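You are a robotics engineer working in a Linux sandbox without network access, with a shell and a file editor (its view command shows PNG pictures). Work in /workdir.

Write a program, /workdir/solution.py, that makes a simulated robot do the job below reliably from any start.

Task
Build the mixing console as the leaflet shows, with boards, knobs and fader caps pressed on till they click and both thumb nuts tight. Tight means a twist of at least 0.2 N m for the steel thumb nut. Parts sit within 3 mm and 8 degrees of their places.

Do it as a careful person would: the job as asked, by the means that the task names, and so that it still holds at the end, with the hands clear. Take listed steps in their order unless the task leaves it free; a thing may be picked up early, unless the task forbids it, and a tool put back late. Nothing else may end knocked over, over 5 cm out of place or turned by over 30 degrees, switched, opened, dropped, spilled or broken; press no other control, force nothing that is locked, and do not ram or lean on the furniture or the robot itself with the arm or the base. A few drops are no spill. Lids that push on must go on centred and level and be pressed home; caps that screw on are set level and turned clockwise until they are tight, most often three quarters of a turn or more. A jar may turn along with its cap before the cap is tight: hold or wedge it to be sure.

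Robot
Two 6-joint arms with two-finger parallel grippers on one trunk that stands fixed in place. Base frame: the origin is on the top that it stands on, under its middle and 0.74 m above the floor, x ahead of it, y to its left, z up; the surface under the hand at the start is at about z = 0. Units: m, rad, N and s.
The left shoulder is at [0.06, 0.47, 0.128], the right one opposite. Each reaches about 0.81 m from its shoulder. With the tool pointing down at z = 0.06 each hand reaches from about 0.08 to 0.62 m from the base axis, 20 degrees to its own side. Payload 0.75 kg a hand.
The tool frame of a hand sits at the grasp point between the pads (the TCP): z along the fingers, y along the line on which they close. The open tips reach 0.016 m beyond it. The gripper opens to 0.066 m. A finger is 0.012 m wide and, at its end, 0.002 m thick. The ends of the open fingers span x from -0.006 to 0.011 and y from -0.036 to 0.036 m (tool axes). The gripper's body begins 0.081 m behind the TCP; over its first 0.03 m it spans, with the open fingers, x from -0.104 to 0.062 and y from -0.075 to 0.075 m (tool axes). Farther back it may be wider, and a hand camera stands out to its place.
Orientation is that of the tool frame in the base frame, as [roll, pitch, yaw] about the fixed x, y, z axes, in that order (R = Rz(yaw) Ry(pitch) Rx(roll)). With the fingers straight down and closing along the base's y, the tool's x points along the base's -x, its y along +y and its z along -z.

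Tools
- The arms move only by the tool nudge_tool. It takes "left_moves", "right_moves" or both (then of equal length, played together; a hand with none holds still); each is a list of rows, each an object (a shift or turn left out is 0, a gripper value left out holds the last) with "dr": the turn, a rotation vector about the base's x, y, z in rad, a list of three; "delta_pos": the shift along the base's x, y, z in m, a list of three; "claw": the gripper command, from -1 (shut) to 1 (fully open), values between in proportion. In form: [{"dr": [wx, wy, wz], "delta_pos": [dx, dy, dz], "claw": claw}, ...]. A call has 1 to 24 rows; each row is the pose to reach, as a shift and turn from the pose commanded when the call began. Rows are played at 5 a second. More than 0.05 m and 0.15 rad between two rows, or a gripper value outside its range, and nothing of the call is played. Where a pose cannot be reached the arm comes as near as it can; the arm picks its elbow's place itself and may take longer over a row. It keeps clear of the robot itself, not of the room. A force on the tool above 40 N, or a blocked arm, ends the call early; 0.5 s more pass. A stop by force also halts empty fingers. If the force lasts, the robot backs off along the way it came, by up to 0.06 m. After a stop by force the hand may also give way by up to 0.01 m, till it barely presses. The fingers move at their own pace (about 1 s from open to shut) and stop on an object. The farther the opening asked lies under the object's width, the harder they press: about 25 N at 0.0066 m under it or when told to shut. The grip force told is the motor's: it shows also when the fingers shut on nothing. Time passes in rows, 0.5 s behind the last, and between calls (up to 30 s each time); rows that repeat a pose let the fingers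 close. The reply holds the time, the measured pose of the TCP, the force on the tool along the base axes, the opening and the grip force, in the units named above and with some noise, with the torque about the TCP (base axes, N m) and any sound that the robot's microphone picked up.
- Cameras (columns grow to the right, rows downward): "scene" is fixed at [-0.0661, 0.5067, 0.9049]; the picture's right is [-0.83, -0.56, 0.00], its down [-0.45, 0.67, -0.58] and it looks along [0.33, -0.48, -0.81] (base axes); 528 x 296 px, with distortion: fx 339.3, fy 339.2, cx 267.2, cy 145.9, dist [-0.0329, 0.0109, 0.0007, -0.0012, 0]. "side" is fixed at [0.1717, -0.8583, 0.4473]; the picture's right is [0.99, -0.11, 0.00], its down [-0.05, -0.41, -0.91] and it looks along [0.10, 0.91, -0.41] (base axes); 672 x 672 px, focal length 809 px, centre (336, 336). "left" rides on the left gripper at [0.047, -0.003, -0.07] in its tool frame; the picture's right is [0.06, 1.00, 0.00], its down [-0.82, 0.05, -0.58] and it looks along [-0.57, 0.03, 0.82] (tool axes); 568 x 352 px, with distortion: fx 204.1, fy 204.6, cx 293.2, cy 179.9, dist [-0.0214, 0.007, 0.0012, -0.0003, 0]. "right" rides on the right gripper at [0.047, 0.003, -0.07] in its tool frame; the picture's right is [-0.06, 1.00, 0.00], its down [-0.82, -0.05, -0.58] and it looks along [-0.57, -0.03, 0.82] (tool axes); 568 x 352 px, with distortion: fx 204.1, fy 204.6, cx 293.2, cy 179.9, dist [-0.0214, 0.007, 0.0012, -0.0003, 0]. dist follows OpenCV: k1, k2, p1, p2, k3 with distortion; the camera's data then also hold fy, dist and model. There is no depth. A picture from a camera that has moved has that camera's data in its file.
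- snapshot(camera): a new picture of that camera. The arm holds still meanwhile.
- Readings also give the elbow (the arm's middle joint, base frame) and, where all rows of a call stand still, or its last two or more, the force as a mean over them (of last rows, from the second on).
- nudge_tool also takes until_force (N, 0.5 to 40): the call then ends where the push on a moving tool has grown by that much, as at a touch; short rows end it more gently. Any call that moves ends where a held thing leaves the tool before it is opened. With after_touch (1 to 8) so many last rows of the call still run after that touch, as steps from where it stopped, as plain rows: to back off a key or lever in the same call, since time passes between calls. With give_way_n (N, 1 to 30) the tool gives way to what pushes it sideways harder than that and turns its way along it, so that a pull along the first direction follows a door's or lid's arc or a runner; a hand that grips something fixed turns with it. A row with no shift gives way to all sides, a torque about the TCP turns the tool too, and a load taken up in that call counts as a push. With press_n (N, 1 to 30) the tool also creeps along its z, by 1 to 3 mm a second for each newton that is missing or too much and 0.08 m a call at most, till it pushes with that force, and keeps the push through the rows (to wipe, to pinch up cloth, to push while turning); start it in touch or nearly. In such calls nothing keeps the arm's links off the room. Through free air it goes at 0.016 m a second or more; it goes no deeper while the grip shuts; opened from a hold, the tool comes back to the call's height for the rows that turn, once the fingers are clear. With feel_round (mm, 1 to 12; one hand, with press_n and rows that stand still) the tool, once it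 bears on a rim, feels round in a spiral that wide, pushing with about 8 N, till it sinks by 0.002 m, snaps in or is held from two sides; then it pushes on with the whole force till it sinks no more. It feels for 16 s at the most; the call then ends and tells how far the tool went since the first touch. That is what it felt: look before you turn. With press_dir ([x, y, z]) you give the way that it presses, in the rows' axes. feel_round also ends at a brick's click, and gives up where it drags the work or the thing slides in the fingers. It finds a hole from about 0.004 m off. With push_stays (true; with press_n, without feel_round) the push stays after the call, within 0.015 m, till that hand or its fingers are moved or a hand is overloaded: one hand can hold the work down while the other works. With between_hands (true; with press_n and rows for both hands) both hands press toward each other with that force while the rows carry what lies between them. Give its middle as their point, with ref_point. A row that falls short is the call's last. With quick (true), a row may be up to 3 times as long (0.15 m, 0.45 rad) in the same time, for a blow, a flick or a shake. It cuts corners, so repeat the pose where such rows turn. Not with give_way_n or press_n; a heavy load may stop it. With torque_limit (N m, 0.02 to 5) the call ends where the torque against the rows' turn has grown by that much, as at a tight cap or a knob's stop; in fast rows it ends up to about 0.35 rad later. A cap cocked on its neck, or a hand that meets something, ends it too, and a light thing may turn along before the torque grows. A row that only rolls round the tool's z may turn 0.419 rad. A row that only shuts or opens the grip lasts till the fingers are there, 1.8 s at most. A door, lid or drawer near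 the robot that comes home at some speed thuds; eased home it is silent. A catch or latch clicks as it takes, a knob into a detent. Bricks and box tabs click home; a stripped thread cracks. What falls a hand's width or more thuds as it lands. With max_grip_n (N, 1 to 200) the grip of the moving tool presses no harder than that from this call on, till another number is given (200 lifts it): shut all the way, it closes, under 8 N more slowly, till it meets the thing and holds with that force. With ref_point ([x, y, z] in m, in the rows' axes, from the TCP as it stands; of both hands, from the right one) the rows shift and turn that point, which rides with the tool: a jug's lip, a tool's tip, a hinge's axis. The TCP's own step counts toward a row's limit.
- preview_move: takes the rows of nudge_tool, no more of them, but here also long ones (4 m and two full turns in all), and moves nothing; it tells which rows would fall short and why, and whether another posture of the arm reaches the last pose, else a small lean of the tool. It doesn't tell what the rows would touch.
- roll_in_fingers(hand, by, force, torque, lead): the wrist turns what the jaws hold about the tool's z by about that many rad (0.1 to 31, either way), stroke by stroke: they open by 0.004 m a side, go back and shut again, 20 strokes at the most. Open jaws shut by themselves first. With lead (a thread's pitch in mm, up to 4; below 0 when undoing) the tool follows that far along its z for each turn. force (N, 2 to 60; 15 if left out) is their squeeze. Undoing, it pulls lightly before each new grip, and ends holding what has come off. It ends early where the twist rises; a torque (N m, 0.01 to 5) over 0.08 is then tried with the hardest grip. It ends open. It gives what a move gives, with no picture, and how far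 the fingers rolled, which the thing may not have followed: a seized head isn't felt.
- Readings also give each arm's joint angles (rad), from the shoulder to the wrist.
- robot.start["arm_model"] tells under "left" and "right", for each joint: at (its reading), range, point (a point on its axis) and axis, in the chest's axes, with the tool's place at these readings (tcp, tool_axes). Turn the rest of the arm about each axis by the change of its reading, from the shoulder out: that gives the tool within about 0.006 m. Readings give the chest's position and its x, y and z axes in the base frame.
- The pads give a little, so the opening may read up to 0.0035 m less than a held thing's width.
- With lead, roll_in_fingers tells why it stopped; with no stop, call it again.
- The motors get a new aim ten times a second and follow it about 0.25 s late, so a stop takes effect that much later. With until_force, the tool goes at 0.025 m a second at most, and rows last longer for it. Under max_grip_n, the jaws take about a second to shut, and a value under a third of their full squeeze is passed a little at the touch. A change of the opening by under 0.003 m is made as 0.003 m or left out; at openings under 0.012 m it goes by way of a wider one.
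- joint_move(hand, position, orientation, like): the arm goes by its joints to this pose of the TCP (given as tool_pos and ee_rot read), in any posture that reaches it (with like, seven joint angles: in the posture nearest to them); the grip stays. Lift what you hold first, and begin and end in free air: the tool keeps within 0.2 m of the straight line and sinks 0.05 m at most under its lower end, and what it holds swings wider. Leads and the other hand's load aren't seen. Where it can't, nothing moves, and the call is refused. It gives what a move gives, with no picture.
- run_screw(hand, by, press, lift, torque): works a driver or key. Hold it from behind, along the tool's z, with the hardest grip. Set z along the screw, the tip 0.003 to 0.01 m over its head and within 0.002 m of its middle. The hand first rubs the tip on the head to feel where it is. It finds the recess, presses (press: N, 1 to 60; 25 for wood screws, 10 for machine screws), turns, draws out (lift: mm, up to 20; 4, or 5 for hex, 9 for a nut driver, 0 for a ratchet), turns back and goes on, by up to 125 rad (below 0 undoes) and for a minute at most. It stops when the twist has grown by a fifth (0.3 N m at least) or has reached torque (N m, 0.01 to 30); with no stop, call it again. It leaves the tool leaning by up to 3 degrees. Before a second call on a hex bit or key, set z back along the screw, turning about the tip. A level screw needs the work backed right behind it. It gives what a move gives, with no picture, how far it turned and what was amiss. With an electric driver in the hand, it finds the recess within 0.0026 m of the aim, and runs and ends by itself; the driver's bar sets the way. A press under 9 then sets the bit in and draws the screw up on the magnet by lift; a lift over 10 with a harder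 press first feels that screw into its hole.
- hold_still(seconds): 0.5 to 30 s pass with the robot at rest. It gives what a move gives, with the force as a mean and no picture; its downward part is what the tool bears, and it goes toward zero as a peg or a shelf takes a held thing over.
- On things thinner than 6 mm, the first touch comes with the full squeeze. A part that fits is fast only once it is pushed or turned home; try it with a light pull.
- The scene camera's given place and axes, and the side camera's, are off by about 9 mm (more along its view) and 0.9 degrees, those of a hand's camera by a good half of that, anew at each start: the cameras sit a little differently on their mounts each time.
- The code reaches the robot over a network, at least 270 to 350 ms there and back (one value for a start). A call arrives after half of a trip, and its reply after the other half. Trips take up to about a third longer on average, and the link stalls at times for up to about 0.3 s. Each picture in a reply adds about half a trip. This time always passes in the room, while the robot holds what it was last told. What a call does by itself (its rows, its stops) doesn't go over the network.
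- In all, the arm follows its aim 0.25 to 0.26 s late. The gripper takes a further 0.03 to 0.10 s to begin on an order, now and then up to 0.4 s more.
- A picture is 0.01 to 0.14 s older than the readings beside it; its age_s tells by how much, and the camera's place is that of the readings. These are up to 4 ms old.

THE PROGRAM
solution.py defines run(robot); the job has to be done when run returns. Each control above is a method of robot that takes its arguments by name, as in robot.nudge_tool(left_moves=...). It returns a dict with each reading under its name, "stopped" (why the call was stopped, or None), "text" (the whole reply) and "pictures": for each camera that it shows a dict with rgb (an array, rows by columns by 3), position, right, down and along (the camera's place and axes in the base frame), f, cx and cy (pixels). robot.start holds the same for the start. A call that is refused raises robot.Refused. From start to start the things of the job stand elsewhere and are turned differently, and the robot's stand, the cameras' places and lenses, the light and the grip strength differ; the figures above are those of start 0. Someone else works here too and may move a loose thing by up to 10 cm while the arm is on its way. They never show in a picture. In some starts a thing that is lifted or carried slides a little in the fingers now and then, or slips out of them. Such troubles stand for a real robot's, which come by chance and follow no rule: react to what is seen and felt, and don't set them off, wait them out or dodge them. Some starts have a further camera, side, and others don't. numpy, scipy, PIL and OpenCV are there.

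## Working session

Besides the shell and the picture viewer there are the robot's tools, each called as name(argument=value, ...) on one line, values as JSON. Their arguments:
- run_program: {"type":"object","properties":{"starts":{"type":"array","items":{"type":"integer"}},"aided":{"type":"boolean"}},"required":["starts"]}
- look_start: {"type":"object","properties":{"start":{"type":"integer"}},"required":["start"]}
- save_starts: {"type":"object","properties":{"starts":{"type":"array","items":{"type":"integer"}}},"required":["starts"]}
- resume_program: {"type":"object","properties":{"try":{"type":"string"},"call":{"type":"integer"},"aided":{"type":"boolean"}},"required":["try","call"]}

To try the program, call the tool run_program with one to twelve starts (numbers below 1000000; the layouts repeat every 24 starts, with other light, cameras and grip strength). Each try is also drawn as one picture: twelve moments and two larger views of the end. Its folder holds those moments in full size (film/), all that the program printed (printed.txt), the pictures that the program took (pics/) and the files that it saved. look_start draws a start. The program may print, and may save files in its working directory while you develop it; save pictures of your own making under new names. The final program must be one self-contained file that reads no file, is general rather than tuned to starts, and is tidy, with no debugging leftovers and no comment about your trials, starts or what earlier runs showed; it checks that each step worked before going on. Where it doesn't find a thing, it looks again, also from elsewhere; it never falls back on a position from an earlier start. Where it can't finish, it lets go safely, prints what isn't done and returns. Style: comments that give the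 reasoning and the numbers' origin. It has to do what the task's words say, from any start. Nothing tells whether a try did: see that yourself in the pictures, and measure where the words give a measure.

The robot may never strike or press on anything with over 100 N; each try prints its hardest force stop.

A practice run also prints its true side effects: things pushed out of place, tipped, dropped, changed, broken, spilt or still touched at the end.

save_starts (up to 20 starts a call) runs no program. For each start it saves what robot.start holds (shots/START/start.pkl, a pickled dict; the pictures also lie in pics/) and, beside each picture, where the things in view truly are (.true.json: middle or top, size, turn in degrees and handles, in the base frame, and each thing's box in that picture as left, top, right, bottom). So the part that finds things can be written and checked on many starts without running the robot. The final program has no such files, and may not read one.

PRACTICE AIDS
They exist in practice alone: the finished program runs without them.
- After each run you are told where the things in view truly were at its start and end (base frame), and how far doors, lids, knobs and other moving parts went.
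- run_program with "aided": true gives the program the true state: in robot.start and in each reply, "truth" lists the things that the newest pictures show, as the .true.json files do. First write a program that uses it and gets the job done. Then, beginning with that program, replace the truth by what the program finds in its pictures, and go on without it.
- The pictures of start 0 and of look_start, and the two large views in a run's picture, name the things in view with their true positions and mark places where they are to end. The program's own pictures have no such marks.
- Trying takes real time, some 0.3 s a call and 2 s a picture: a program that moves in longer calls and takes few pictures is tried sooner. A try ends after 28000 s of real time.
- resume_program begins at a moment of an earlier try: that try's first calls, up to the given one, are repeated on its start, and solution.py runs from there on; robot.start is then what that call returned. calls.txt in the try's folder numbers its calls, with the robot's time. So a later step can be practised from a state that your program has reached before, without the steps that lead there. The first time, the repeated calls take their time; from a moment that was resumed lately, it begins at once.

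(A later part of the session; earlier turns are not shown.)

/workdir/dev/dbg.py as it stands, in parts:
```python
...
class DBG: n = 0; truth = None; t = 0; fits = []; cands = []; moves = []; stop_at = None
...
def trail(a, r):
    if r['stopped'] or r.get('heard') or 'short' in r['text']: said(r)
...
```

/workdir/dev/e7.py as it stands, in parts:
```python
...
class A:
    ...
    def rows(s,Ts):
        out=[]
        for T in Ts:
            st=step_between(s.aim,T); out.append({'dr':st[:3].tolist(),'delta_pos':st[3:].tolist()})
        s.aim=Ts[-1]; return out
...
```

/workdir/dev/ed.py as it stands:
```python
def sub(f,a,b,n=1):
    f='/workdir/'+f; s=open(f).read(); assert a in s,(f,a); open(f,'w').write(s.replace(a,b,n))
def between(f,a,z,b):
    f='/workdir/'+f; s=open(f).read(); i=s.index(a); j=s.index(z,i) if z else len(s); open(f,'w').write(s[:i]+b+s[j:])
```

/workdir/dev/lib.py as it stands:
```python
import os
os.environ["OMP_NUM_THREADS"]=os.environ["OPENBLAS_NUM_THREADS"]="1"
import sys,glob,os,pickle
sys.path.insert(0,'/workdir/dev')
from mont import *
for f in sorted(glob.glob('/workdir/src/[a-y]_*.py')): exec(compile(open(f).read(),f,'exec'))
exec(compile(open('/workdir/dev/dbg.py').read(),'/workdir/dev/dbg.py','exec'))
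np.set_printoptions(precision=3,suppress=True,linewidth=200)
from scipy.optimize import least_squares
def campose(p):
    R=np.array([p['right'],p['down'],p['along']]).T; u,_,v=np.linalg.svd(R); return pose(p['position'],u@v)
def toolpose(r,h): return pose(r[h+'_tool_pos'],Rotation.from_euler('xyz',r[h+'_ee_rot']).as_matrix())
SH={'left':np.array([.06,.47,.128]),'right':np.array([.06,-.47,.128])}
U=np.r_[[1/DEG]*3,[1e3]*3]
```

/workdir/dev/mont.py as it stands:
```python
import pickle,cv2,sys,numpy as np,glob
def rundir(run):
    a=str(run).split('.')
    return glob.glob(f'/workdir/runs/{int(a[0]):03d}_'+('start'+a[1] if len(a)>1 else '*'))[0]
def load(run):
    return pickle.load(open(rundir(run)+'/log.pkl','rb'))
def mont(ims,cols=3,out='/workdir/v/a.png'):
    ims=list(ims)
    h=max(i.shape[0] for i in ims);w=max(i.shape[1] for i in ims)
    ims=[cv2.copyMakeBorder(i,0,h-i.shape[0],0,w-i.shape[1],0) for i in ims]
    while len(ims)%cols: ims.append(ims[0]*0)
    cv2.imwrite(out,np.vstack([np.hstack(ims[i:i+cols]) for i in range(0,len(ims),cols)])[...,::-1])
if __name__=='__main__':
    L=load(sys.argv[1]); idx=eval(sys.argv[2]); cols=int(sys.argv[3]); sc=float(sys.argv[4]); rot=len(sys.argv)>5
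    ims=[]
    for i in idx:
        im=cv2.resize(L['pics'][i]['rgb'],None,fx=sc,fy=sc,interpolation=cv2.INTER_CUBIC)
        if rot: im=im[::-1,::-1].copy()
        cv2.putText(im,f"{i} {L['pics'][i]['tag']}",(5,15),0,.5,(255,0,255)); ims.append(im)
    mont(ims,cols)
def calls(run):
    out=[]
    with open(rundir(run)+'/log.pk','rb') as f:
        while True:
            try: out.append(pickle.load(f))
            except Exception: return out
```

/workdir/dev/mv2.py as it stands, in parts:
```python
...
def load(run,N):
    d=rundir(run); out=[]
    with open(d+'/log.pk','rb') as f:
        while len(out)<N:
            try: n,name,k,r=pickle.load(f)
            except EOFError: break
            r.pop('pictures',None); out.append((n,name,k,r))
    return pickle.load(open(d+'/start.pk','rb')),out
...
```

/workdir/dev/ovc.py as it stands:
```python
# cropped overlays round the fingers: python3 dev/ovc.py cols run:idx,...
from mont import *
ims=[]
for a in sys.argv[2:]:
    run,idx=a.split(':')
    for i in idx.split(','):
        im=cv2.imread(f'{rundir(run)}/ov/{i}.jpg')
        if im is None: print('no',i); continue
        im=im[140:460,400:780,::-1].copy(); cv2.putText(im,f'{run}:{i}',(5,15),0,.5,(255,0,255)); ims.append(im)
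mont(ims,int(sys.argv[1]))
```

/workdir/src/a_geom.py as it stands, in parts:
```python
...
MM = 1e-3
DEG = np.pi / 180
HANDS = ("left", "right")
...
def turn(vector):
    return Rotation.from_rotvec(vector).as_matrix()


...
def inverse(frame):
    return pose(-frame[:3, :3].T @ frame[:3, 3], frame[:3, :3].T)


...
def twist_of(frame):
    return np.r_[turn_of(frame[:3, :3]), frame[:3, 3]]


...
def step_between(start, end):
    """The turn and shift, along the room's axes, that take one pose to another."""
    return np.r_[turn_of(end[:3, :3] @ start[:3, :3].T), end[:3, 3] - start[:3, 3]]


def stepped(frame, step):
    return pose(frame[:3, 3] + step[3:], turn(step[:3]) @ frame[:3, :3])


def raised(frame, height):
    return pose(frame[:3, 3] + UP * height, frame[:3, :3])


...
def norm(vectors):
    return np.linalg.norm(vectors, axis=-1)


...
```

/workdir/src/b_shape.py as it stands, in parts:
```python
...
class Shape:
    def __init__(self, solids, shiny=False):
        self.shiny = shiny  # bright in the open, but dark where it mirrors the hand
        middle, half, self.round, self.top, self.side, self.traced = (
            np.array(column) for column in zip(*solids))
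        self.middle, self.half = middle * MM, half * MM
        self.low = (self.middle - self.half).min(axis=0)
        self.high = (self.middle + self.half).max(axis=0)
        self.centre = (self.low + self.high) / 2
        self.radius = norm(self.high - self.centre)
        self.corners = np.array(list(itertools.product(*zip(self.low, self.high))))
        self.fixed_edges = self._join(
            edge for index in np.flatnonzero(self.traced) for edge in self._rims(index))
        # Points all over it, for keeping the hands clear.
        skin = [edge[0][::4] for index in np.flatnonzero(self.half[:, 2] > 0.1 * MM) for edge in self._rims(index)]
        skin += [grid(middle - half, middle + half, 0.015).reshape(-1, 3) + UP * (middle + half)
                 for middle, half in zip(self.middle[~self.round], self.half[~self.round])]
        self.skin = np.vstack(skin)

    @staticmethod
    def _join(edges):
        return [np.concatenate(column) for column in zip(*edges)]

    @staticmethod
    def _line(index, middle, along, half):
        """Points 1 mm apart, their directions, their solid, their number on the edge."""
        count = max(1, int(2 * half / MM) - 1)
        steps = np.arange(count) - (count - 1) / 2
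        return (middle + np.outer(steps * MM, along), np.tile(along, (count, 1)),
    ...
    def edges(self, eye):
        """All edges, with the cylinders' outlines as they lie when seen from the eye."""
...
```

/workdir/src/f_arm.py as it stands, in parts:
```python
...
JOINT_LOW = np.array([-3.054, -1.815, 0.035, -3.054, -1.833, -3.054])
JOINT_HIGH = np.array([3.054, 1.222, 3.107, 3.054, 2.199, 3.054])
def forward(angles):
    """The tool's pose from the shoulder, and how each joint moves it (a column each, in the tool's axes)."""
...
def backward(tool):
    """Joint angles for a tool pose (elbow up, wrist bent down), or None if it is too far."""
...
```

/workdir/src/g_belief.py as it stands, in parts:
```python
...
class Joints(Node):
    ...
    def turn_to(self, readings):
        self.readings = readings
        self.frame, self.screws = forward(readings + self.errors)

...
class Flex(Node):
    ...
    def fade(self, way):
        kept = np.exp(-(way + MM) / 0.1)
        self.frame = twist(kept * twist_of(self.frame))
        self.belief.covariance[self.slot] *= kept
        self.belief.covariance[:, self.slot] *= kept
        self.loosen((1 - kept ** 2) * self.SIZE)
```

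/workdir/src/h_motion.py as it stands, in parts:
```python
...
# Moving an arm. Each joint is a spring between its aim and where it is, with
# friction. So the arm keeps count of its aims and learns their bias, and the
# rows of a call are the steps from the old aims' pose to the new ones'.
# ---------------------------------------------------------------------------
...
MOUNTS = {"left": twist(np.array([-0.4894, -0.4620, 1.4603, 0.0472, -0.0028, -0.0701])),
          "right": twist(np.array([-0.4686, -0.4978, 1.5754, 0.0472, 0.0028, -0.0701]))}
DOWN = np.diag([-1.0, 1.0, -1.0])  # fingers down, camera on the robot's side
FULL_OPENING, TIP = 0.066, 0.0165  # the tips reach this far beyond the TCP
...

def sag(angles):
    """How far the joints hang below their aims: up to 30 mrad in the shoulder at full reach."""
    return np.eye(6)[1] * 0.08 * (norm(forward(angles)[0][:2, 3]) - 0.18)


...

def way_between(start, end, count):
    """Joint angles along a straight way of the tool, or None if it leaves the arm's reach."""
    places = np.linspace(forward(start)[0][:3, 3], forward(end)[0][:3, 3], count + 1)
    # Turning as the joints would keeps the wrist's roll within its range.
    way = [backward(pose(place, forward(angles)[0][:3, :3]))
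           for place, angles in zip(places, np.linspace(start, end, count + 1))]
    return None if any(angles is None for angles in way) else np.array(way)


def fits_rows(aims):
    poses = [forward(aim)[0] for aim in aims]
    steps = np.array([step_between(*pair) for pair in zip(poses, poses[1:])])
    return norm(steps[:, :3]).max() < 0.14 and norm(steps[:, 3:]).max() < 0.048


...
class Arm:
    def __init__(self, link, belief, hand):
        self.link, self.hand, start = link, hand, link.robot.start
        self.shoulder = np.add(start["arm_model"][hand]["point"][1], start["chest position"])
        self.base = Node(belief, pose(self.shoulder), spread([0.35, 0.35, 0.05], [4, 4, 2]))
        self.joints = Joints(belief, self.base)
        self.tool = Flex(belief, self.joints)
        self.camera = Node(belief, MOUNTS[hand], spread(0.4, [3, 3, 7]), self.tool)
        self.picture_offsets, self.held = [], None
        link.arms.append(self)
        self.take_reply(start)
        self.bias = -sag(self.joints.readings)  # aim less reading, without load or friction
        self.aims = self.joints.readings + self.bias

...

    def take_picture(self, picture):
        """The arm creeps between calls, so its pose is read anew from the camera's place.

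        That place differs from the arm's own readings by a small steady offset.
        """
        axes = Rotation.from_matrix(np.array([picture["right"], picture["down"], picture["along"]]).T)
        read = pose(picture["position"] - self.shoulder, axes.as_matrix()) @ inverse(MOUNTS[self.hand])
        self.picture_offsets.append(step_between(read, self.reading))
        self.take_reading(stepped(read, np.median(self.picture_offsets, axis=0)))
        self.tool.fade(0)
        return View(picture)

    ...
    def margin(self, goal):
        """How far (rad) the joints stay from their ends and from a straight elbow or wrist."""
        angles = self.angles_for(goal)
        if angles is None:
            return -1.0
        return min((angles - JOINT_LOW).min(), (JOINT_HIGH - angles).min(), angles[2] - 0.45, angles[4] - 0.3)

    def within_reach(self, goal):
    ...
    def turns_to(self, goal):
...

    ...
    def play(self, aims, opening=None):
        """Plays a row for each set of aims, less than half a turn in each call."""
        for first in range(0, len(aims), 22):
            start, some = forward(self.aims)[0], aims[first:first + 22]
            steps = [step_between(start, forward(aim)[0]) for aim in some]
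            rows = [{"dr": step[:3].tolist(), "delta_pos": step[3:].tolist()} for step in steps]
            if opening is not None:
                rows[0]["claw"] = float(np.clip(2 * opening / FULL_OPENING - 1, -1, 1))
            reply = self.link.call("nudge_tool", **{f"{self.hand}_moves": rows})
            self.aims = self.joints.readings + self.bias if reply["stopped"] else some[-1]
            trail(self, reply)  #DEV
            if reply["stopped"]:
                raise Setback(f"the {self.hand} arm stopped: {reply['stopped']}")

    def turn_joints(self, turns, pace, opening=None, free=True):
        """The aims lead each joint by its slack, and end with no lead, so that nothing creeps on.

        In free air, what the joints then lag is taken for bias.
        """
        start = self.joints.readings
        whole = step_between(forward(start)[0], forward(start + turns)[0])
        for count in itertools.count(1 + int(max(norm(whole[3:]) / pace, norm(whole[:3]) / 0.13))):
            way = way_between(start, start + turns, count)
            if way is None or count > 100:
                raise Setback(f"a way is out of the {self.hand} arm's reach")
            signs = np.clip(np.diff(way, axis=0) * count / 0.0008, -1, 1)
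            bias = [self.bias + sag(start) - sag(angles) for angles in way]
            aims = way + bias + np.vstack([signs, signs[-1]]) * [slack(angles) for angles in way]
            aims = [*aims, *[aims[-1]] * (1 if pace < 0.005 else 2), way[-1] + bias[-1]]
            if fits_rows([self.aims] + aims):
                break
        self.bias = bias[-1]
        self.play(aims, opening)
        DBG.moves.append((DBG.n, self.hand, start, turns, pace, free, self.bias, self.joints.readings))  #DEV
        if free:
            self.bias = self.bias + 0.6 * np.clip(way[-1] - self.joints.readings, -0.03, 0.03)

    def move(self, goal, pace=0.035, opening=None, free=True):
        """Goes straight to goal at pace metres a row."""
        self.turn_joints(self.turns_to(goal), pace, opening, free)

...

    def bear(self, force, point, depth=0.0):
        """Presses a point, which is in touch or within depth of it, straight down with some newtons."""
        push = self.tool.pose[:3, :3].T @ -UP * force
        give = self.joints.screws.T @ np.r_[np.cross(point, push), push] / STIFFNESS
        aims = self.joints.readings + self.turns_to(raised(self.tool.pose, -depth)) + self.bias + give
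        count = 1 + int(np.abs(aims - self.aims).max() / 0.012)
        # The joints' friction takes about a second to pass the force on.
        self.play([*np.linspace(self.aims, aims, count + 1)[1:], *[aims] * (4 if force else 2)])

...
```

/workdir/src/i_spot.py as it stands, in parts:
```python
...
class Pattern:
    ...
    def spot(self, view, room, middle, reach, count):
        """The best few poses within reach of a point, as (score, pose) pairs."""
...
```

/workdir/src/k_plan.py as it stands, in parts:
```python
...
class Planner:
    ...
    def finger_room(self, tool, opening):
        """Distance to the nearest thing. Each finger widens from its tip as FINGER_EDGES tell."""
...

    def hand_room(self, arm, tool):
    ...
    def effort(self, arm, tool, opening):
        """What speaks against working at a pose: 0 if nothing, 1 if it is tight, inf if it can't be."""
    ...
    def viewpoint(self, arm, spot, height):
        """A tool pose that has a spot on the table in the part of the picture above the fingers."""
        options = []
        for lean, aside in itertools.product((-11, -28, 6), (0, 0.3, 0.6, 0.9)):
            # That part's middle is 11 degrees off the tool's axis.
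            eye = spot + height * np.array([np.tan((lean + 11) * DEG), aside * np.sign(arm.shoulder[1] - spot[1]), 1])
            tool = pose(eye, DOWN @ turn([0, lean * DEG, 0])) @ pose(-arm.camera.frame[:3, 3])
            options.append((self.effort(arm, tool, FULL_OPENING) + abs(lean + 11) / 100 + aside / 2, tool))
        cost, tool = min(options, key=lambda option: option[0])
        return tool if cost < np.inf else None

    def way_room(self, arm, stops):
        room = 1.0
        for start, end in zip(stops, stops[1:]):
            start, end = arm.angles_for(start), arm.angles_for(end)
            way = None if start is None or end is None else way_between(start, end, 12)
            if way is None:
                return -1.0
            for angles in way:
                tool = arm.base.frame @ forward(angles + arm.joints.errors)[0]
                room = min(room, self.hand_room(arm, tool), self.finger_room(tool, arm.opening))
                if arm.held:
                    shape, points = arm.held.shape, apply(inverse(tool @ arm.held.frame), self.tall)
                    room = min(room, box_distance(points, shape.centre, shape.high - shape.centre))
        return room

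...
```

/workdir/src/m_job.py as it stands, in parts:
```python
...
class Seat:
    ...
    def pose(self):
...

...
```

```bash
cd /workdir/dev && cat > mv3.py <<'E'
from mv2 import *
st,L=load(sys.argv[1],int(sys.argv[2])); h=sys.argv[5] if len(sys.argv)>5 else 'right'
print(L[70][3][h+'_joint angles'],L[70][3][h+'_tool_pos'],L[70][3][h+'_ee_rot'], [k for k in L[68][3]])
C=pose(-SH[h])@toolpose(st,h); rows=[]
J=lambda r,h:np.array(r[h+'_joint angles'])[[0,1,3,4,5,6]]
for n,name,k,r in L:
    if name=='nudge_tool' and h+'_moves' in k:
        m=k[h+'_moves'][-1]; C=stepped(C,np.r_[m['dr'],m['delta_pos']]); T=pose(-SH[h])@toolpose(r,h)
        if r['stopped']: print('stop',n); break
        rows.append((n,C,T,J(r,h)))
D=np.array([step_between(forward(j)[0],T) for n,C,T,j in rows]); print('pose - fk',D.mean(0)*1e3,D.std(0)*1e3)
o='left' if h=='right' else 'right'
P=np.array([np.r_[J(r,o),r[o+'_tool_pos'],np.unwrap([0]+list(np.mod(r[o+'_ee_rot'],2*np.pi)))[1:]] for n,name,k,r in L[60:150] if 'time_s' in r]); print('rest arm',(np.diff(P,axis=0).std(0)*1e3/1.41).round(2).tolist())
def res(x):
    out=[]
    for n,C,T,j in rows:
        a=backward(pose(C[:3,3]+x[3:6],C[:3,:3]@turn(x[:3])))
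        out.append((a-j) if a is not None else np.ones(6)*.1)
    return np.array(out)
reach=np.array([norm(T[:2,3]) for _,_,T,_ in rows])
def f(x):
    R=res(x).copy(); R[:,1]-=x[6]+x[7]*reach; R[:,2]-=x[8]
    return (R/np.array([2.5,15,5,3,4,3.5])*1e3).ravel()
x=least_squares(f,np.zeros(9),loss='soft_l1').x; print(x*1e3); R=res(x)
fm=lambda v:' '.join(f'{a*1e3:6.1f}' for a in v)
for (n,C,T,j),r in zip(rows,R):
    if int(sys.argv[3])<=n<=int(sys.argv[4]): print(n,'aim-read',fm(r),'| q',fm(j[[1,2,4]]))
print((f(x).reshape(-1,6)*[2.5,15,5,3,4,3.5]).std(axis=0))
T=pose(-SH[h])@toolpose(st,h); print('start aim-read',fm(backward(pose(T[:3,3]+x[3:6],T[:3,:3]@turn(x[:3])))-J(st,h)),'reach',norm(T[:2,3]))
E
python3 mv3.py 14.2 230 64 112; python3 mv3.py 14.5 200 0 0 | tail -5;
```

```text
[1.133, 0.798, 0.0, 0.956, -0.024, 1.408, 1.218] [0.2964, 0.0234, 0.041] [-3.114, 0.017, 3.06] ['stopped', 'text', 'taken', 'truth']
pose - fk [ 0.2 -0.6 -0.9  0.1  0.1  0.3] [1.  1.1 1.  0.3 0.2 0.3]
rest arm [0.0, 0.0, 0.0, 0.17, 0.17, 0.17, 0.01, 0.0, 0.01, 0.17, 0.09, 0.0]
[ -5.6 -12.2  -4.9   0.3  -2.2   5.1  -0.1 -48.7  -4.1]
65 aim-read   -2.7  -16.0   -5.6   -0.3    2.1   -0.3 | q  -33.0 2065.0 1115.0
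66 aim-read    0.3  -30.6   -6.4    1.4   -3.5    4.1 | q  754.0  840.0 1555.0
68 aim-read    1.3  -36.4    3.4   -0.4   -3.2    1.8 | q  787.0  946.0 1410.0
70 aim-read    1.8  -31.1    0.1    0.5   -1.2    2.2 | q  798.0  946.0 1408.0
71 aim-read    1.6  -28.0  -10.1   -3.8   -0.4    1.2 | q  798.0  956.0 1408.0
72 aim-read    1.5  -30.7   -4.5   -0.8    1.2    2.7 | q  798.0  955.0 1396.0
73 aim-read    1.5  -30.7   -4.7   -0.5   -7.1    0.7 | q  798.0  955.0 1407.0
74 aim-read    1.3  -28.2   -5.8   -2.9   -1.6    0.3 | q  796.0  955.0 1400.0
75 aim-read    1.6  -27.7   -7.4   -3.0    3.7    0.4 | q  817.0  956.0 1386.0
77 aim-read    1.4  -28.6   -5.3   -0.1   -0.9    0.5 | q  815.0  958.0 1384.0
78 aim-read    1.4  -28.6   -5.3   -0.1   -0.9    0.5 | q  815.0  958.0 1384.0
79 aim-read    1.1  -20.7  -11.9   -0.8    0.7    0.5 | q  780.0  913.0 1459.0
80 aim-read    0.9  -28.9  -32.5   -0.3    7.5    3.5 | q  775.0  770.0 1627.0
81 aim-read    1.0  -12.6  -20.7   -3.7    6.6    0.9 | q  756.0  745.0 1632.0
83 aim-read   -3.6  -28.9   -2.0    1.3    2.6  -10.2 | q  -31.0 1984.0 1093.0
84 aim-read    4.1   -6.7   -3.0   -1.7    2.3    5.4 | q -126.0 2093.0 1065.0
86 aim-read    4.3  -21.0    0.3    0.5   -5.4    1.2 | q    9.0 2227.0  826.0
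88 aim-read    1.3  -16.5   -1.5   -0.9   -2.6   -1.0 | q   56.0 2267.0  731.0
89 aim-read    0.3  -17.7   -3.2   -4.2   -0.2    2.4 | q   73.0 2269.0  719.0
90 aim-read    0.3  -17.7   -3.2   -4.2   -2.2    2.4 | q   73.0 2269.0  721.0
91 aim-read   -2.1   -7.4   -9.6    1.4   -4.1   -6.2 | q   -9.0 2238.0  831.0
93 aim-read   -2.1   -7.5   -9.1    3.3    0.3   -6.2 | q  -93.0 2171.0  974.0
94 aim-read   -1.0  -36.3  -16.9   -3.4    7.5    3.1 | q  949.0  538.0 1651.0
96 aim-read   -1.1  -41.5    3.3   -1.3   -0.6    2.8 | q 1014.0  510.0 1600.0
98 aim-read    0.8  -43.3   -5.5    2.4    3.6    0.3 | q 1035.0  510.0 1597.0
99 aim-read    0.8  -35.8    2.8    0.2   -5.1    0.2 | q 1023.0  504.0 1604.0
100 aim-read    0.7  -37.2  -12.3   -1.4    5.5   -0.5 | q 1030.0  518.0 1593.0
101 aim-read    0.4  -24.3   -4.6   -1.4   -1.9    0.6 | q 1012.0  515.0 1597.0
102 aim-read    0.2  -31.5    8.2   -0.3   -9.1    2.4 | q 1030.0  499.0 1606.0
103 aim-read    2.3  -35.1    7.4   -2.0   -4.7    3.0 | q 1056.0  497.0 1595.0
105 aim-read    1.3   14.8   -2.7    6.0    5.2    1.7 | q 1045.0  517.0 1583.0
106 aim-read    1.7   31.4   -1.4    9.1    5.7   -0.7 | q 1040.0  531.0 1574.0
107 aim-read    2.1  -25.2   -9.9   -1.2    4.7    1.2 | q 1037.0  539.0 1567.0
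108 aim-read    2.1  -25.2   -8.9    0.8   -1.3    1.2 | q 1037.0  538.0 1573.0
109 aim-read    2.3  -11.1  -26.1   -0.1    8.0    0.9 | q  997.0  506.0 1641.0
110 aim-read    1.4  -24.5    3.5   -0.0   -4.5    1.7 | q  916.0  476.0 1747.0
111 aim-read   -1.7  -27.0   -0.1    0.2   -0.7   -1.5 | q  915.0  489.0 1740.0
[ 3.1 12.4  6.9  2.2  4.1  4.3]
start aim-read   -4.1  -10.1   -6.1   -1.2    2.4   -8.0 reach 0.3547027628874633
pose - fk [-0.1 -0.4 -0.8  0.   0.   0.2] [1.  1.1 0.9 0.3 0.3 0.3]
rest arm [89.25, 90.68, 56.22, 13.41, 45.67, 276.94, 13.23, 33.41, 18.0, 750.23, 1682.23, 2284.19]
[-14.   -9.7  -1.   -0.2  -0.5   5.9   5.7 -59.   -6.4]
[ 1.6 11.5  6.1  2.3  4.1  2.8]
start aim-read   -0.6  -12.0   -6.2   -0.7    0.1   -1.0 reach 0.36806685534016775
```

```bash
cd /workdir/dev && cat > mv4.py <<'E'
from mv2 import *
st,L=load(sys.argv[1],int(sys.argv[2]))
J=lambda r,h:np.array(r[h+'_joint angles'])[[0,1,3,4,5,6]]
fm=lambda v:' '.join(f'{a*1e3:6.1f}' for a in v)
for h in HANDS:
  segs=[['start',0,st,[]]]; C=pose(-SH[h])@toolpose(st,h)
  for n,name,k,r in L:
    mine=(name=='nudge_tool' and h+'_moves' in k) or k.get('hand')==h
    if not mine: continue
    if name!='nudge_tool' or r['stopped']:
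        segs.append([name+' '+str(r['stopped'])[:40],n,r,[]]); C=pose(-SH[h])@toolpose(r,h); continue
    m=k[h+'_moves'][-1]; C=stepped(C,np.r_[m['dr'],m['delta_pos']]); segs[-1][3].append((C,J(r,h)))
  for tag,n,r,rows in segs:
    if len(rows)<8: continue
    rows=rows[:60]
    def f(x):
        out=[]
        for C,j in rows:
            a=backward(pose(C[:3,3]+x[3:6],C[:3,:3]@turn(x[:3])))
            out.append((a-j+[0,.049*norm(C[:2,3]),.005,0,0,0]) if a is not None else np.ones(6)*.1)
        return (np.array(out)/np.array([2.5,12,6,3,4,3.5])*1e3).ravel()
    x=least_squares(f,np.zeros(6),loss='soft_l1').x; T=pose(-SH[h])@toolpose(r,h)
    print(h[0],n,tag,len(rows),'aim-read',fm(backward(pose(T[:3,3]+x[3:6],T[:3,:3]@turn(x[:3])))-J(r,h)),'reach %.2f'%norm(T[:2,3]),'sd',fm((f(x).reshape(-1,6)*[2.5,12,6,3,4,3.5]).std(axis=0)[:3]*1e-3))
E
python3 mv4.py 14.2 1200 | head -30; cat > mv5.py <<'E'
from lib import *
d=rundir('14.2'); f=open(d+'/log.pk','rb'); A=[];B=[]; last=None
J=lambda r,h:np.array(r[h+'_joint angles'])[[0,1,3,4,5,6]]
for i in range(300):
    n,name,k,r=pickle.load(f)
    if name=='snapshot' and k['camera']=='right' and last:
        p=r['pictures']['right']; T=pose(-SH['right'])@campose(p)@inverse(MOUNTS['right'])
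        A.append(step_between(forward(J(last,'right'))[0],T)); B.append(step_between(pose(-SH['right'])@toolpose(last,'right'),T))
    elif 'time_s' in r: last=r
print({k:v for k,v in p.items() if k!='rgb'})
for X in (A,B): X=np.array(X)*1e3; print(len(X),np.median(X,0),1.48*np.median(abs(X-np.median(X,0)),0))
E
python3 mv5.py
```

```text
{'position': array([ 0.207, -0.386,  0.121]), 'right': array([-0.429,  0.903, -0.032]), 'down': array([0.74 , 0.371, 0.561]), 'along': array([ 0.518,  0.217, -0.827]), 'f': 204.1, 'cx': 293.2, 'cy': 179.9, 'fy': 204.6, 'dist': array([-0.021,  0.007,  0.001, -0.   ,  0.   ]), 'model': 'radial', 'age_s': 0.048}
74 [-0.529  0.299 -2.255 -0.395 -1.207  0.454] [1.122 1.004 0.98  0.296 0.265 0.328]
74 [-0.783  1.175 -1.206 -0.464 -1.175  0.181] [0.769 0.869 0.692 0.181 0.184 0.136]Traceback (most recent call last):
  File "/workdir/dev/mv4.py", line 23, in <module>
    print(h[0],n,tag,len(rows),'aim-read',fm(backward(pose(T[:3,3]+x[3:6],T[:3,:3]@turn(x[:3])))-J(r,h)),'reach %.2f'%norm(T[:2,3]),'sd',fm((f(x).reshape(-1,6)*[2.5,12,6,3,4,3.5]).std(axis=0)[:3]*1e-3))
                                             ~~~~~~~~~~~~~~~~~~~~~~~~~~~~~~~~~~~~~~~~~~~~~~~~~~~^~~~~~~
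TypeError: unsupported operand type(s) for -: 'NoneType' and 'float'
```

```bash
cd /workdir/dev && sed -i "s/x=least_squares(f,np.zeros(6),loss='soft_l1').x; T=pose(-SH\[h\])@toolpose(r,h)/T=pose(-SH[h])@toolpose(r,h); x=least_squares(f,np.zeros(6),loss='soft_l1',bounds=(-.05,.05),x_scale=.002).x/" mv4.py && python3 mv4.py 14.2 1500 2>&1| head -30
```

```text
l 0 start 10 aim-read -2045.8 -115.3  203.7  -71.0  -99.7 -2000.7 reach 0.51 sd  916.7  121.5  122.6
l 38 nudge_tool stopped in row 6 (left hand): the arm wa 36 aim-read -2513.5  -87.1   96.5  129.1    8.2 -2239.8 reach 0.18 sd  885.4  107.9   90.6
l 499 nudge_tool stopped in row 3 (left hand): the arm wa 60 aim-read -2342.7 -110.7   92.6   76.0  -18.4 -1997.5 reach 0.18 sd  266.8   29.5   45.8
r 0 start 60 aim-read   -3.4  -10.1   -6.0   -1.6    2.4   -7.6 reach 0.35 sd    4.0   12.5    8.1
r 366 nudge_tool stopped in row 6 (right hand): the held  30 aim-read    0.3  -17.1   -8.3   -0.7    1.5    0.2 reach 0.50 sd    2.0    4.6    5.2
r 412 roll_in_fingers the twist at the wrist rose to the torqu 29 aim-read   -4.1   -5.7   -8.8    8.5    6.0   -5.0 reach 0.42 sd    8.0   13.6   10.9
```

```bash
cd /workdir/dev && sed -i "s/^J=lambda r,h:np.array(r\[h+'_joint angles'\])\[\[0,1,3,4,5,6\]\]/&*([-1,1,1,-1,1,-1] if h=='left' else 1)/" mv4.py && python3 mv4.py 14.2 3500 2>&1| head -30; cd ..; W=330 ./nt 14.2 395 425 'SAID|rolled|CHECK|PECK|lower|SEATED'; python3 - <<'E'
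import pickle,numpy as np
s=pickle.load(open('/workdir/runs/014_start2/start.pk','rb'))
for h in ('left','right'): print(np.array(s['arm_model'][h]['axis']).round(2).tolist(), s['arm_model'][h]['range'])
E
```

```text
l 0 start 10 aim-read    2.1  -20.3   -5.6    1.0    0.0    1.0 reach 0.51 sd    3.2    6.3    4.8
l 38 nudge_tool stopped in row 6 (left hand): the arm wa 36 aim-read   -3.7   -5.6   -6.2    1.8   -3.2   -7.8 reach 0.18 sd    3.7    6.3    5.2
l 499 nudge_tool stopped in row 3 (left hand): the arm wa 60 aim-read   -3.2   -6.9   -5.7   -3.1   -2.3    0.3 reach 0.18 sd    1.2    5.8    3.2
r 0 start 60 aim-read   -3.4  -10.1   -6.0   -1.6    2.4   -7.6 reach 0.35 sd    4.0   12.5    8.1
r 366 nudge_tool stopped in row 6 (right hand): the held  30 aim-read    0.3  -17.1   -8.3   -0.7    1.5    0.2 reach 0.50 sd    2.0    4.6    5.2
r 412 roll_in_fingers the twist at the wrist rose to the torqu 60 aim-read   -6.8   14.5  -29.9   17.1   18.4  -14.5 reach 0.42 sd    8.5   14.6   10.5
395 SEATED front thumb nut True False [0. -0. 0. -0.2 -0.2 -0.1]
395 CHECK seated nut est [168.8 -59.7 42.9] true-est [2.2 -2.3 0.1] yaw 23.41 -55.0 tilt 0.05 0
406 SAID the force on the tool changed by as much as was asked; the commanded pose is now the measured one | stops so far: 1 / stopped: the force on the tool changed by as much as was asked; the commanded pose is now the measured one / fingers rolled: 5.952 / strokes: 4 {'stops so far': 1, 'fingers rolled': 5.952, 'strokes': 4}
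406 rolled [-0. 0.7 129. -0.9 -0.1 5.9] [1.3 0.4 1.7 -0. 1.1 2.1]
407 CHECK nut est [168.8 -59.7 42.9] true-est [2.2 -2.3 -0.9] yaw 23.41 -31.0 tilt 0.05 0
407 CHECK case est [239.4 33.1 23.5] true-est [0.6 -2.1 0.5] yaw -96.59 -97.0 tilt 0.04 0
408 SAID None | stops so far: 1 / fingers rolled: 16.232 / strokes: 6 {'stops so far': 1, 'fingers rolled': 16.232, 'strokes': 6}
408 rolled [-0.4 1.1 156.3 1.5 -1.6 6.2] [1.3 0.4 1.7 -0. 1.1 2.6]
409 CHECK nut est [168.8 -59.7 42.9] true-est [2.2 -2.3 -3.9] yaw 23.41 124.0 tilt 0.05 0
409 CHECK case est [239.4 33.1 23.5] true-est [0.6 -2.1 0.5] yaw -96.59 -97.0 tilt 0.04 0
410 SAID None | stops so far: 1 / fingers rolled: 9.442 / strokes: 7 {'stops so far': 1, 'fingers rolled': 9.442, 'strokes': 7}
410 rolled [0. 1.1 153.7 0.3 0.3 6.8] [1.3 0.4 1.7 -0. 1.1 2.5]
411 CHECK nut est [168.7 -59.7 42.9] true-est [2.3 -2.3 -4.9] yaw 23.41 -54.0 tilt 0.05 0
411 CHECK case est [239.4 33.1 23.5] true-est [0.6 -2.1 0.5] yaw -96.59 -97.0 tilt 0.04 0
412 SAID the twist at the wrist rose to the torque asked for | stops so far: 1 / fingers rolled: 8.709 / strokes: 5 / stopped: the twist at the wrist rose to the torque asked for {'stops so far': 1, 'fingers rolled': 8.709, 'strokes': 5}
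412 rolled [0.9 1.2 62.2 -1.2 1.5 5.4] [1.3 0.4 1.7 -0. 1.1 0.9]
413 CHECK nut est [168.8 -59.7 42.9] true-est [3.2 -3.3 -5.9] yaw 23.41 -81.0 tilt 0.05 0
413 CHECK case est [239.5 33.1 23.5] true-est [1.5 -3.1 0.5] yaw -96.59 -96.0 tilt 0.04 0
417 SEATED front thumb nut False True [0. 0. 0. 0. 0. 0.]
417 CHECK seated nut est [168.9 -59.4 37.] true-est [3.1 -3.6 0.] yaw 23.42 -81.0 tilt 0.04 0
[[0.0, 0.0, -1.0], [0.89, 0.45, 0.0], [0.0, 0.0, 0.0], [0.89, 0.45, 0.0], [-0.43, 0.86, -0.26], [0.89, 0.45, -0.0], [0.01, -0.01, 1.0]] [[-3.05433, 3.05433], [-1.81514, 1.22173], [0.0, 0.0], [0.03491, 3.10669], [-3.05433, 3.05433], [-1.8326, 2.19911], [-3.05433, 3.05433]]
[[0.0, 0.0, 1.0], [-0.53, 0.85, 0.0], [0.0, 0.0, 0.0], [-0.53, 0.85, 0.0], [0.85, 0.52, 0.09], [-0.53, 0.85, -0.0], [-0.01, -0.01, -1.0]] [[-3.05433, 3.05433], [-1.81514, 1.22173], [0.0, 0.0], [0.03491, 3.10669], [-3.05433, 3.05433], [-1.8326, 2.19911], [-3.05433, 3.05433]]
```

```bash
cd /workdir/dev && cat > mv6.py <<'E'
from mv2 import *
J=lambda r,h:np.array(r[h+'_joint angles'])[[0,1,3,4,5,6]]*([-1,1,1,-1,1,-1] if h=='left' else 1)
SAG=lambda C:np.array([0,.049*norm(C[:2,3]),.005,0,0,0])
D=[]
for run in sys.argv[2:]:
 st,L=load(run,int(sys.argv[1])); M={m[0]:m for m in pickle.load(open(rundir(run)+'/moves.pk','rb'))}
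 for h in HANDS:
  segs=[[]]; C=pose(-SH[h])@toolpose(st,h); j0=J(st,h)
  for n,name,k,r in L:
    mine=(name=='nudge_tool' and h+'_moves' in k) or k.get('hand')==h
    if not mine: continue
    if name!='nudge_tool' or r['stopped']: segs.append([]); C=pose(-SH[h])@toolpose(r,h); j0=J(r,h); continue
    ms=k[h+'_moves']; S=lambda m:stepped(C,np.r_[m['dr'],m['delta_pos']]); B=S(ms[max(len(ms)-2,0)]); C=S(ms[-1]); segs[-1].append((C,J(r,h),B,j0,n)); j0=J(r,h)
  for rows in segs:
    rows=rows[:250]
    if len(rows)<25: continue
    A=lambda C,x:backward(pose(C[:3,3]+x[3:6],C[:3,:3]@turn(x[:3])))
    def f(x):
        out=[]
        for C,j,B,j0,n in rows:
            if n in M and M[n][5]: a=A(C,x); out.append((a-j+SAG(C)) if a is not None else np.ones(6)*.1)
        return (np.array(out)/np.array([2.5,12,6,3,4,3.5])*1e3).ravel()
    x=least_squares(f,np.zeros(6),loss='soft_l1',bounds=(-.05,.05),x_scale=.002).x
    for C,j,B,j0,n in rows:
        if n in M and M[n][5] and A(B,x) is not None: D.append((M[n][3],A(B,x)+SAG(B)-j,M[n][4],norm(C[:2,3]),j-j0))
T,E,P,Re,G=map(np.array,zip(*D))
for j in range(6):
  for name,sel in (('creep',P<.003),('slow',(P>.003)&(P<.012)),('fast',P>.012)):
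    s=''
    for sg in (1,-1):
      for lo,hi in ((0,.42),(.42,.8)):
        m=sel&(T[:,j]*sg>.003)&(Re>lo)&(Re<=hi); e=E[m,j]*sg*1e3
        s+=f'  {"+-"[sg<0]}{lo:.1f}: {np.median(e) if len(e) else 0:5.1f}±{1.48*np.median(abs(e-np.median(e))) if len(e) else 0:4.1f} ({m.sum():3d})'
    print(j,f'{name:5s}',s)
print(np.median(Re[Re<.42]),np.median(Re[Re>.42]))
E
python3 mv6.py 2500 14.2 14.5
```

```text
0 creep   +0.0:   0.0± 0.0 (  0)  +0.4:   0.0± 0.0 (  0)  -0.0:   0.0± 0.0 (  0)  -0.4:   0.0± 0.0 (  0)
0 slow    +0.0:   3.9± 1.3 ( 10)  +0.4:   2.2± 1.4 (  8)  -0.0:   3.2± 1.7 (  4)  -0.4:   3.3± 1.5 ( 12)
0 fast    +0.0:   2.8± 4.7 ( 58)  +0.4:   1.2± 1.9 ( 36)  -0.0:   2.6± 3.1 ( 50)  -0.4:   1.0± 3.0 ( 13)
1 creep   +0.0:  16.0± 2.3 ( 30)  +0.4:  20.8± 2.8 ( 47)  -0.0:  17.1± 5.5 (  4)  -0.4:  21.4± 2.0 ( 22)
1 slow    +0.0:  14.0± 4.8 ( 27)  +0.4:  16.0± 4.2 ( 22)  -0.0:  12.9± 5.8 ( 40)  -0.4:  20.1± 5.3 ( 27)
1 fast    +0.0:  14.9± 3.4 ( 61)  +0.4:  18.8± 5.6 ( 51)  -0.0:  10.6± 6.9 (110)  -0.4:  19.1± 3.7 ( 29)
2 creep   +0.0:   0.0± 0.0 (  0)  +0.4:   0.0± 0.0 (  0)  -0.0:   0.0± 0.0 (  0)  -0.4:   0.0± 0.0 (  0)
2 slow    +0.0:   6.5± 2.7 ( 26)  +0.4:   6.4± 4.2 ( 38)  -0.0:   7.3± 2.6 ( 41)  -0.4:  12.2± 4.3 ( 13)
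2 fast    +0.0:   6.2± 5.7 (107)  +0.4:   4.3± 4.7 ( 10)  -0.0:   8.3± 4.0 ( 64)  -0.4:   7.8± 8.6 ( 74)
3 creep   +0.0:   4.0± 1.7 (  8)  +0.4:   2.9± 3.0 ( 32)  -0.0:   3.0± 2.2 ( 11)  -0.4:   2.6± 2.1 ( 34)
3 slow    +0.0:   3.5± 1.5 (  8)  +0.4:   2.1± 1.8 ( 18)  -0.0:   4.3± 2.3 ( 10)  -0.4:   3.1± 2.5 (  8)
3 fast    +0.0:   2.6± 2.3 ( 38)  +0.4:   1.3± 1.4 ( 31)  -0.0:   2.6± 2.6 ( 62)  -0.4:   2.0± 1.9 ( 11)
4 creep   +0.0:   5.0± 1.5 (  6)  +0.4:   3.0± 2.5 ( 45)  -0.0:   2.9± 2.0 ( 27)  -0.4:   3.4± 2.4 ( 40)
4 slow    +0.0:   4.3± 2.8 ( 41)  +0.4:   5.9± 3.1 ( 14)  -0.0:   4.2± 2.1 ( 26)  -0.4:   4.6± 2.8 ( 38)
4 fast    +0.0:   4.5± 3.7 ( 80)  +0.4:   3.5± 5.8 ( 61)  -0.0:   3.4± 3.6 ( 90)  -0.4:   1.4± 5.5 ( 22)
5 creep   +0.0:   3.3± 3.8 ( 11)  +0.4:   4.1± 2.8 ( 26)  -0.0:   3.4± 1.6 ( 10)  -0.4:   4.8± 3.5 ( 18)
5 slow    +0.0:   4.5± 4.2 ( 13)  +0.4:   5.0± 1.2 ( 10)  -0.0:   3.6± 2.9 (  9)  -0.4:   3.6± 3.3 ( 20)
5 fast    +0.0:   3.9± 4.4 ( 67)  +0.4:   2.9± 3.7 ( 37)  -0.0:   2.4± 4.7 ( 58)  -0.4:   3.2± 1.8 ( 23)
0.23892985690273597 0.4354802957687537
```

```bash
cd /workdir && cp -r src old/src_ctx4 && cd dev && python3 - <<'E'
from ed import *
f='src/h_motion.py'
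sub(f,"""# friction. So the arm keeps count of its aims and learns their bias, and the
# rows of a call are the steps from the old aims' pose to the new ones'.""","""# friction. So the arm keeps count of its aims, and the rows of a call are the
# steps from the old aims' pose to the new ones'.""")
between(f,'\n\ndef sag(','def way_between','''LAG_SCATTER = np.array([3, 12, 7, 3, 4, 4]) * 1e-3  # where friction leaves each joint (rad)
MIRROR = {"left": np.array([-1, 1, 1, -1, 1, -1]), "right": np.ones(6)}  # the signs of the joint readings


def sag(angles):
    """How far (rad) the joints hang below their aims under the arm's weight."""
    return np.array([0, 47 * norm(forward(angles)[0][:2, 3]), 5.5, 0, 0, 0]) * 1e-3


def slack(angles):
    """How far an aim has to lead its joint to make it slide. The shoulder's grows with its load."""
    return np.array([2.5, 8 + 25 * norm(forward(angles)[0][:2, 3]), 6.5, 3, 3.7, 3.5]) * 1e-3


''')
between(f,'        self.bias = -sag(','    def take_picture','''        self.forget_aims()

    # Readings

    def take_reply(self, reply):
        self.angles = np.delete(reply[f"{self.hand}_joint angles"], 2) * MIRROR[self.hand]  # the third is no joint
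        axes = Rotation.from_euler("xyz", reply[f"{self.hand}_ee_rot"]).as_matrix()
        self.take_reading(pose(reply[f"{self.hand}_tool_pos"] - self.shoulder, axes))
        self.opening = reply[f"{self.hand}_opening"]
        self.force = np.array(reply.get(f"{self.hand}_mean force", reply[f"{self.hand}_force"]))  #DEV

    def take_reading(self, reading):
        """Finds the joint angles that agree best with a read pose and with the read angles."""
        before, self.reading = self.joints.frame, reading
        frame, screws = forward(self.angles)
        weights = np.repeat([1, 4.5], 3)  # all angles scatter by 0.55 mrad, the place by 0.12 mm
        slopes, miss = screws * weights[:, None], twist_of(inverse(frame) @ reading) * weights
        self.joints.turn_to(self.angles + np.linalg.solve(np.eye(6) + slopes.T @ slopes, slopes.T @ miss))
        moved = twist_of(inverse(before) @ self.joints.frame)
        if norm(moved) > 0.003:
            self.tool.fade(norm(moved[3:]) + 0.1 * norm(moved[:3]))

''')
sub(f,'''    # Reach
''','''    def forget_aims(self):
        """At the start, and after a stop, the robot aims at where the arm is."""
        self.aims, self.trust = self.joints.readings - sag(self.joints.readings), 0
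        self.mend_aims()

    def mend_aims(self):
        """In free air the joints rest near their aims, which tells by what steady offset the count is wrong."""
        frame, screws = forward(self.aims)
        by_offset = np.linalg.inv(np.vstack([screws[:3], frame[:3, :3] @ screws[3:]]))
        slopes = by_offset / LAG_SCATTER[:, None]
        lag = (self.joints.readings - sag(self.aims) - self.aims) / LAG_SCATTER
        self.trust = 0.92 * self.trust + slopes.T @ slopes
        self.aims = self.aims + by_offset @ np.linalg.solve(self.trust, slopes.T @ np.clip(lag, -5, 5))

    # Reach
''')
sub(f,'''        return min((angles - JOINT_LOW).min(), (JOINT_HIGH - angles).min(), angles[2] - 0.45, angles[4] - 0.3)
''','''        # Near its foot the upper arm leans back, and may swing out against the wall beside the table.
        outward = (angles[1] + 0.2) * np.sin(angles[0]) * np.sign(self.shoulder[1])
        return min((angles - JOINT_LOW).min(), (JOINT_HIGH - angles).min(), angles[2] - 0.45, angles[4] - 0.3,
                   2 * (0.32 - outward * (angles[1] < 0)))
''')
sub(f,'''            self.aims = self.joints.readings + self.bias if reply["stopped"] else some[-1]
            trail(self, reply)  #DEV
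            if reply["stopped"]:
''','''            self.aims = some[-1]
            trail(self, reply)  #DEV
            if reply["stopped"]:
                self.forget_aims()
''')
sub(f,'''so that nothing creeps on.

        In free air, what the joints then lag is taken for bias.
        """''','so that nothing creeps on."""')
between(f,'            bias = [self.bias +','    def move(','''            rest = way - [sag(angles) for angles in way]
            aims = rest + np.vstack([signs, signs[-1]]) * [slack(angles) for angles in way]
            aims = [*aims, *[aims[-1]] * (1 if pace < 0.005 else 2), rest[-1]]
            if fits_rows([self.aims] + aims):
                break
        self.play(aims, opening)
        DBG.moves.append((DBG.n, self.hand, start, turns, pace, free, self.aims, self.joints.readings))  #DEV
        if free:
            self.mend_aims()

''')
sub(f,'''    def bear(self, force, point, depth=0.0):
        """Presses a point, which is in touch or within depth of it, straight down with some newtons."""''','''    def bear(self, force, point):
        """Presses a point that is in touch straight down with some newtons."""''')
sub(f,"self.joints.readings + self.turns_to(raised(self.tool.pose, -depth)) + self.bias + give","self.joints.readings - sag(self.aims) + give")
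f='src/k_plan.py'
between(f,'        for lean, aside in itertools.product((-11','        cost, tool = min(options','''        for lean, aside in itertools.product((5, -12, 25), (0, -0.2, 0.3, 0.6, 0.9)):
            # That part's middle is 11 degrees off the tool's axis.
            eye = spot + height * np.array([np.tan((lean - 11) * DEG), aside * np.sign(arm.shoulder[1] - spot[1]), 1])
            tool = pose(eye, DOWN @ turn([0, lean * DEG, 0])) @ pose(-arm.camera.frame[:3, 3])
            options.append((self.effort(arm, tool, FULL_OPENING) + abs(lean - 5) / 100 + abs(aside) / 2, tool))
''')
sub(f,'''                room = min(room, self.hand_room(arm, tool), self.finger_room(tool, arm.opening))
''','''                room = min(room, self.hand_room(arm, tool), self.finger_room(tool, arm.opening),
                           0.018 + 0.1 * arm.margin(tool))
''')
f='src/b_shape.py'
sub(f,'''        self.shiny = shiny  # bright''','''        self.solids = solids
        self.shiny = shiny  # bright''')
sub(f,'''    @staticmethod
    def _join(''','''    def joined(self, other, place):
        """This shape with another at a place in it. Against the faceplate a shiny one shows no edges."""
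        return Shape(self.solids + [(middle + place / MM, *rest, traced and not other.shiny)
                                    for middle, *rest, traced in other.solids])

    @staticmethod
    def _join(''')
E
grep -n "torque\|\.force" ../src/*.py | grep -v DEV
```

```text
../src/h_motion.py:14:STIFFNESS = np.array([240, 220, 400, 60, 150, 10])  # N m a rad, from motor torque against lag
../src/m_job.py:181:            reply = self.link.call("roll_in_fingers", hand=arm.hand, by=31, torque=0.35, lead=1)
```

```bash
cd /workdir/dev && python3 - <<'E'
from ed import *
f='src/h_motion.py'
sub(f,"outward = (angles[1] + 0.2) *","outward = min(angles[1] + 0.2, 0) *")
sub(f,"2 * (0.32 - outward * (angles[1] < 0)))","2 * (0.32 - outward))")
E
cat mont.py; ls ../runs/014_start2/pics | head -3; ls ../runs/014_start2/ov | sort -n | awk -F. '$1>355&&$1<420' | tr '\n' ' '; python3 ovc.py 4 14.2:381,386,388,395,400,407,413,417
```

```text
import pickle,cv2,sys,numpy as np,glob
def rundir(run):
    a=str(run).split('.')
    return glob.glob(f'/workdir/runs/{int(a[0]):03d}_'+('start'+a[1] if len(a)>1 else '*'))[0]
def load(run):
    return pickle.load(open(rundir(run)+'/log.pkl','rb'))
def mont(ims,cols=3,out='/workdir/v/a.png'):
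    ims=list(ims)
    h=max(i.shape[0] for i in ims);w=max(i.shape[1] for i in ims)
    ims=[cv2.copyMakeBorder(i,0,h-i.shape[0],0,w-i.shape[1],0) for i in ims]
    while len(ims)%cols: ims.append(ims[0]*0)
    cv2.imwrite(out,np.vstack([np.hstack(ims[i:i+cols]) for i in range(0,len(ims),cols)])[...,::-1])
if __name__=='__main__':
    L=load(sys.argv[1]); idx=eval(sys.argv[2]); cols=int(sys.argv[3]); sc=float(sys.argv[4]); rot=len(sys.argv)>5
    ims=[]
    for i in idx:
        im=cv2.resize(L['pics'][i]['rgb'],None,fx=sc,fy=sc,interpolation=cv2.INTER_CUBIC)
        if rot: im=im[::-1,::-1].copy()
        cv2.putText(im,f"{i} {L['pics'][i]['tag']}",(5,15),0,.5,(255,0,255)); ims.append(im)
    mont(ims,cols)
def calls(run):
    out=[]
    with open(rundir(run)+'/log.pk','rb') as f:
        while True:
            try: out.append(pickle.load(f))
            except Exception: return out
000_left.json
000_left.png
000_right.json
358.jpg 360.jpg 369.jpg 371.jpg 376.jpg 379.jpg 381.jpg 388.jpg 395.jpg 397.jpg 399.jpg 407.jpg 409.jpg 411.jpg 413.jpg 417.jpg 419.jpg no 386
no 400[ WARN:0@0.011] global loadsave.cpp:275 findDecoder imread_('/workdir/runs/014_start2/ov/386.jpg'): can't open/read file: check file path/integrity
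[ WARN:0@0.018] global loadsave.cpp:275 findDecoder imread_('/workdir/runs/014_start2/ov/400.jpg'): can't open/read file: check file path/integrity
```

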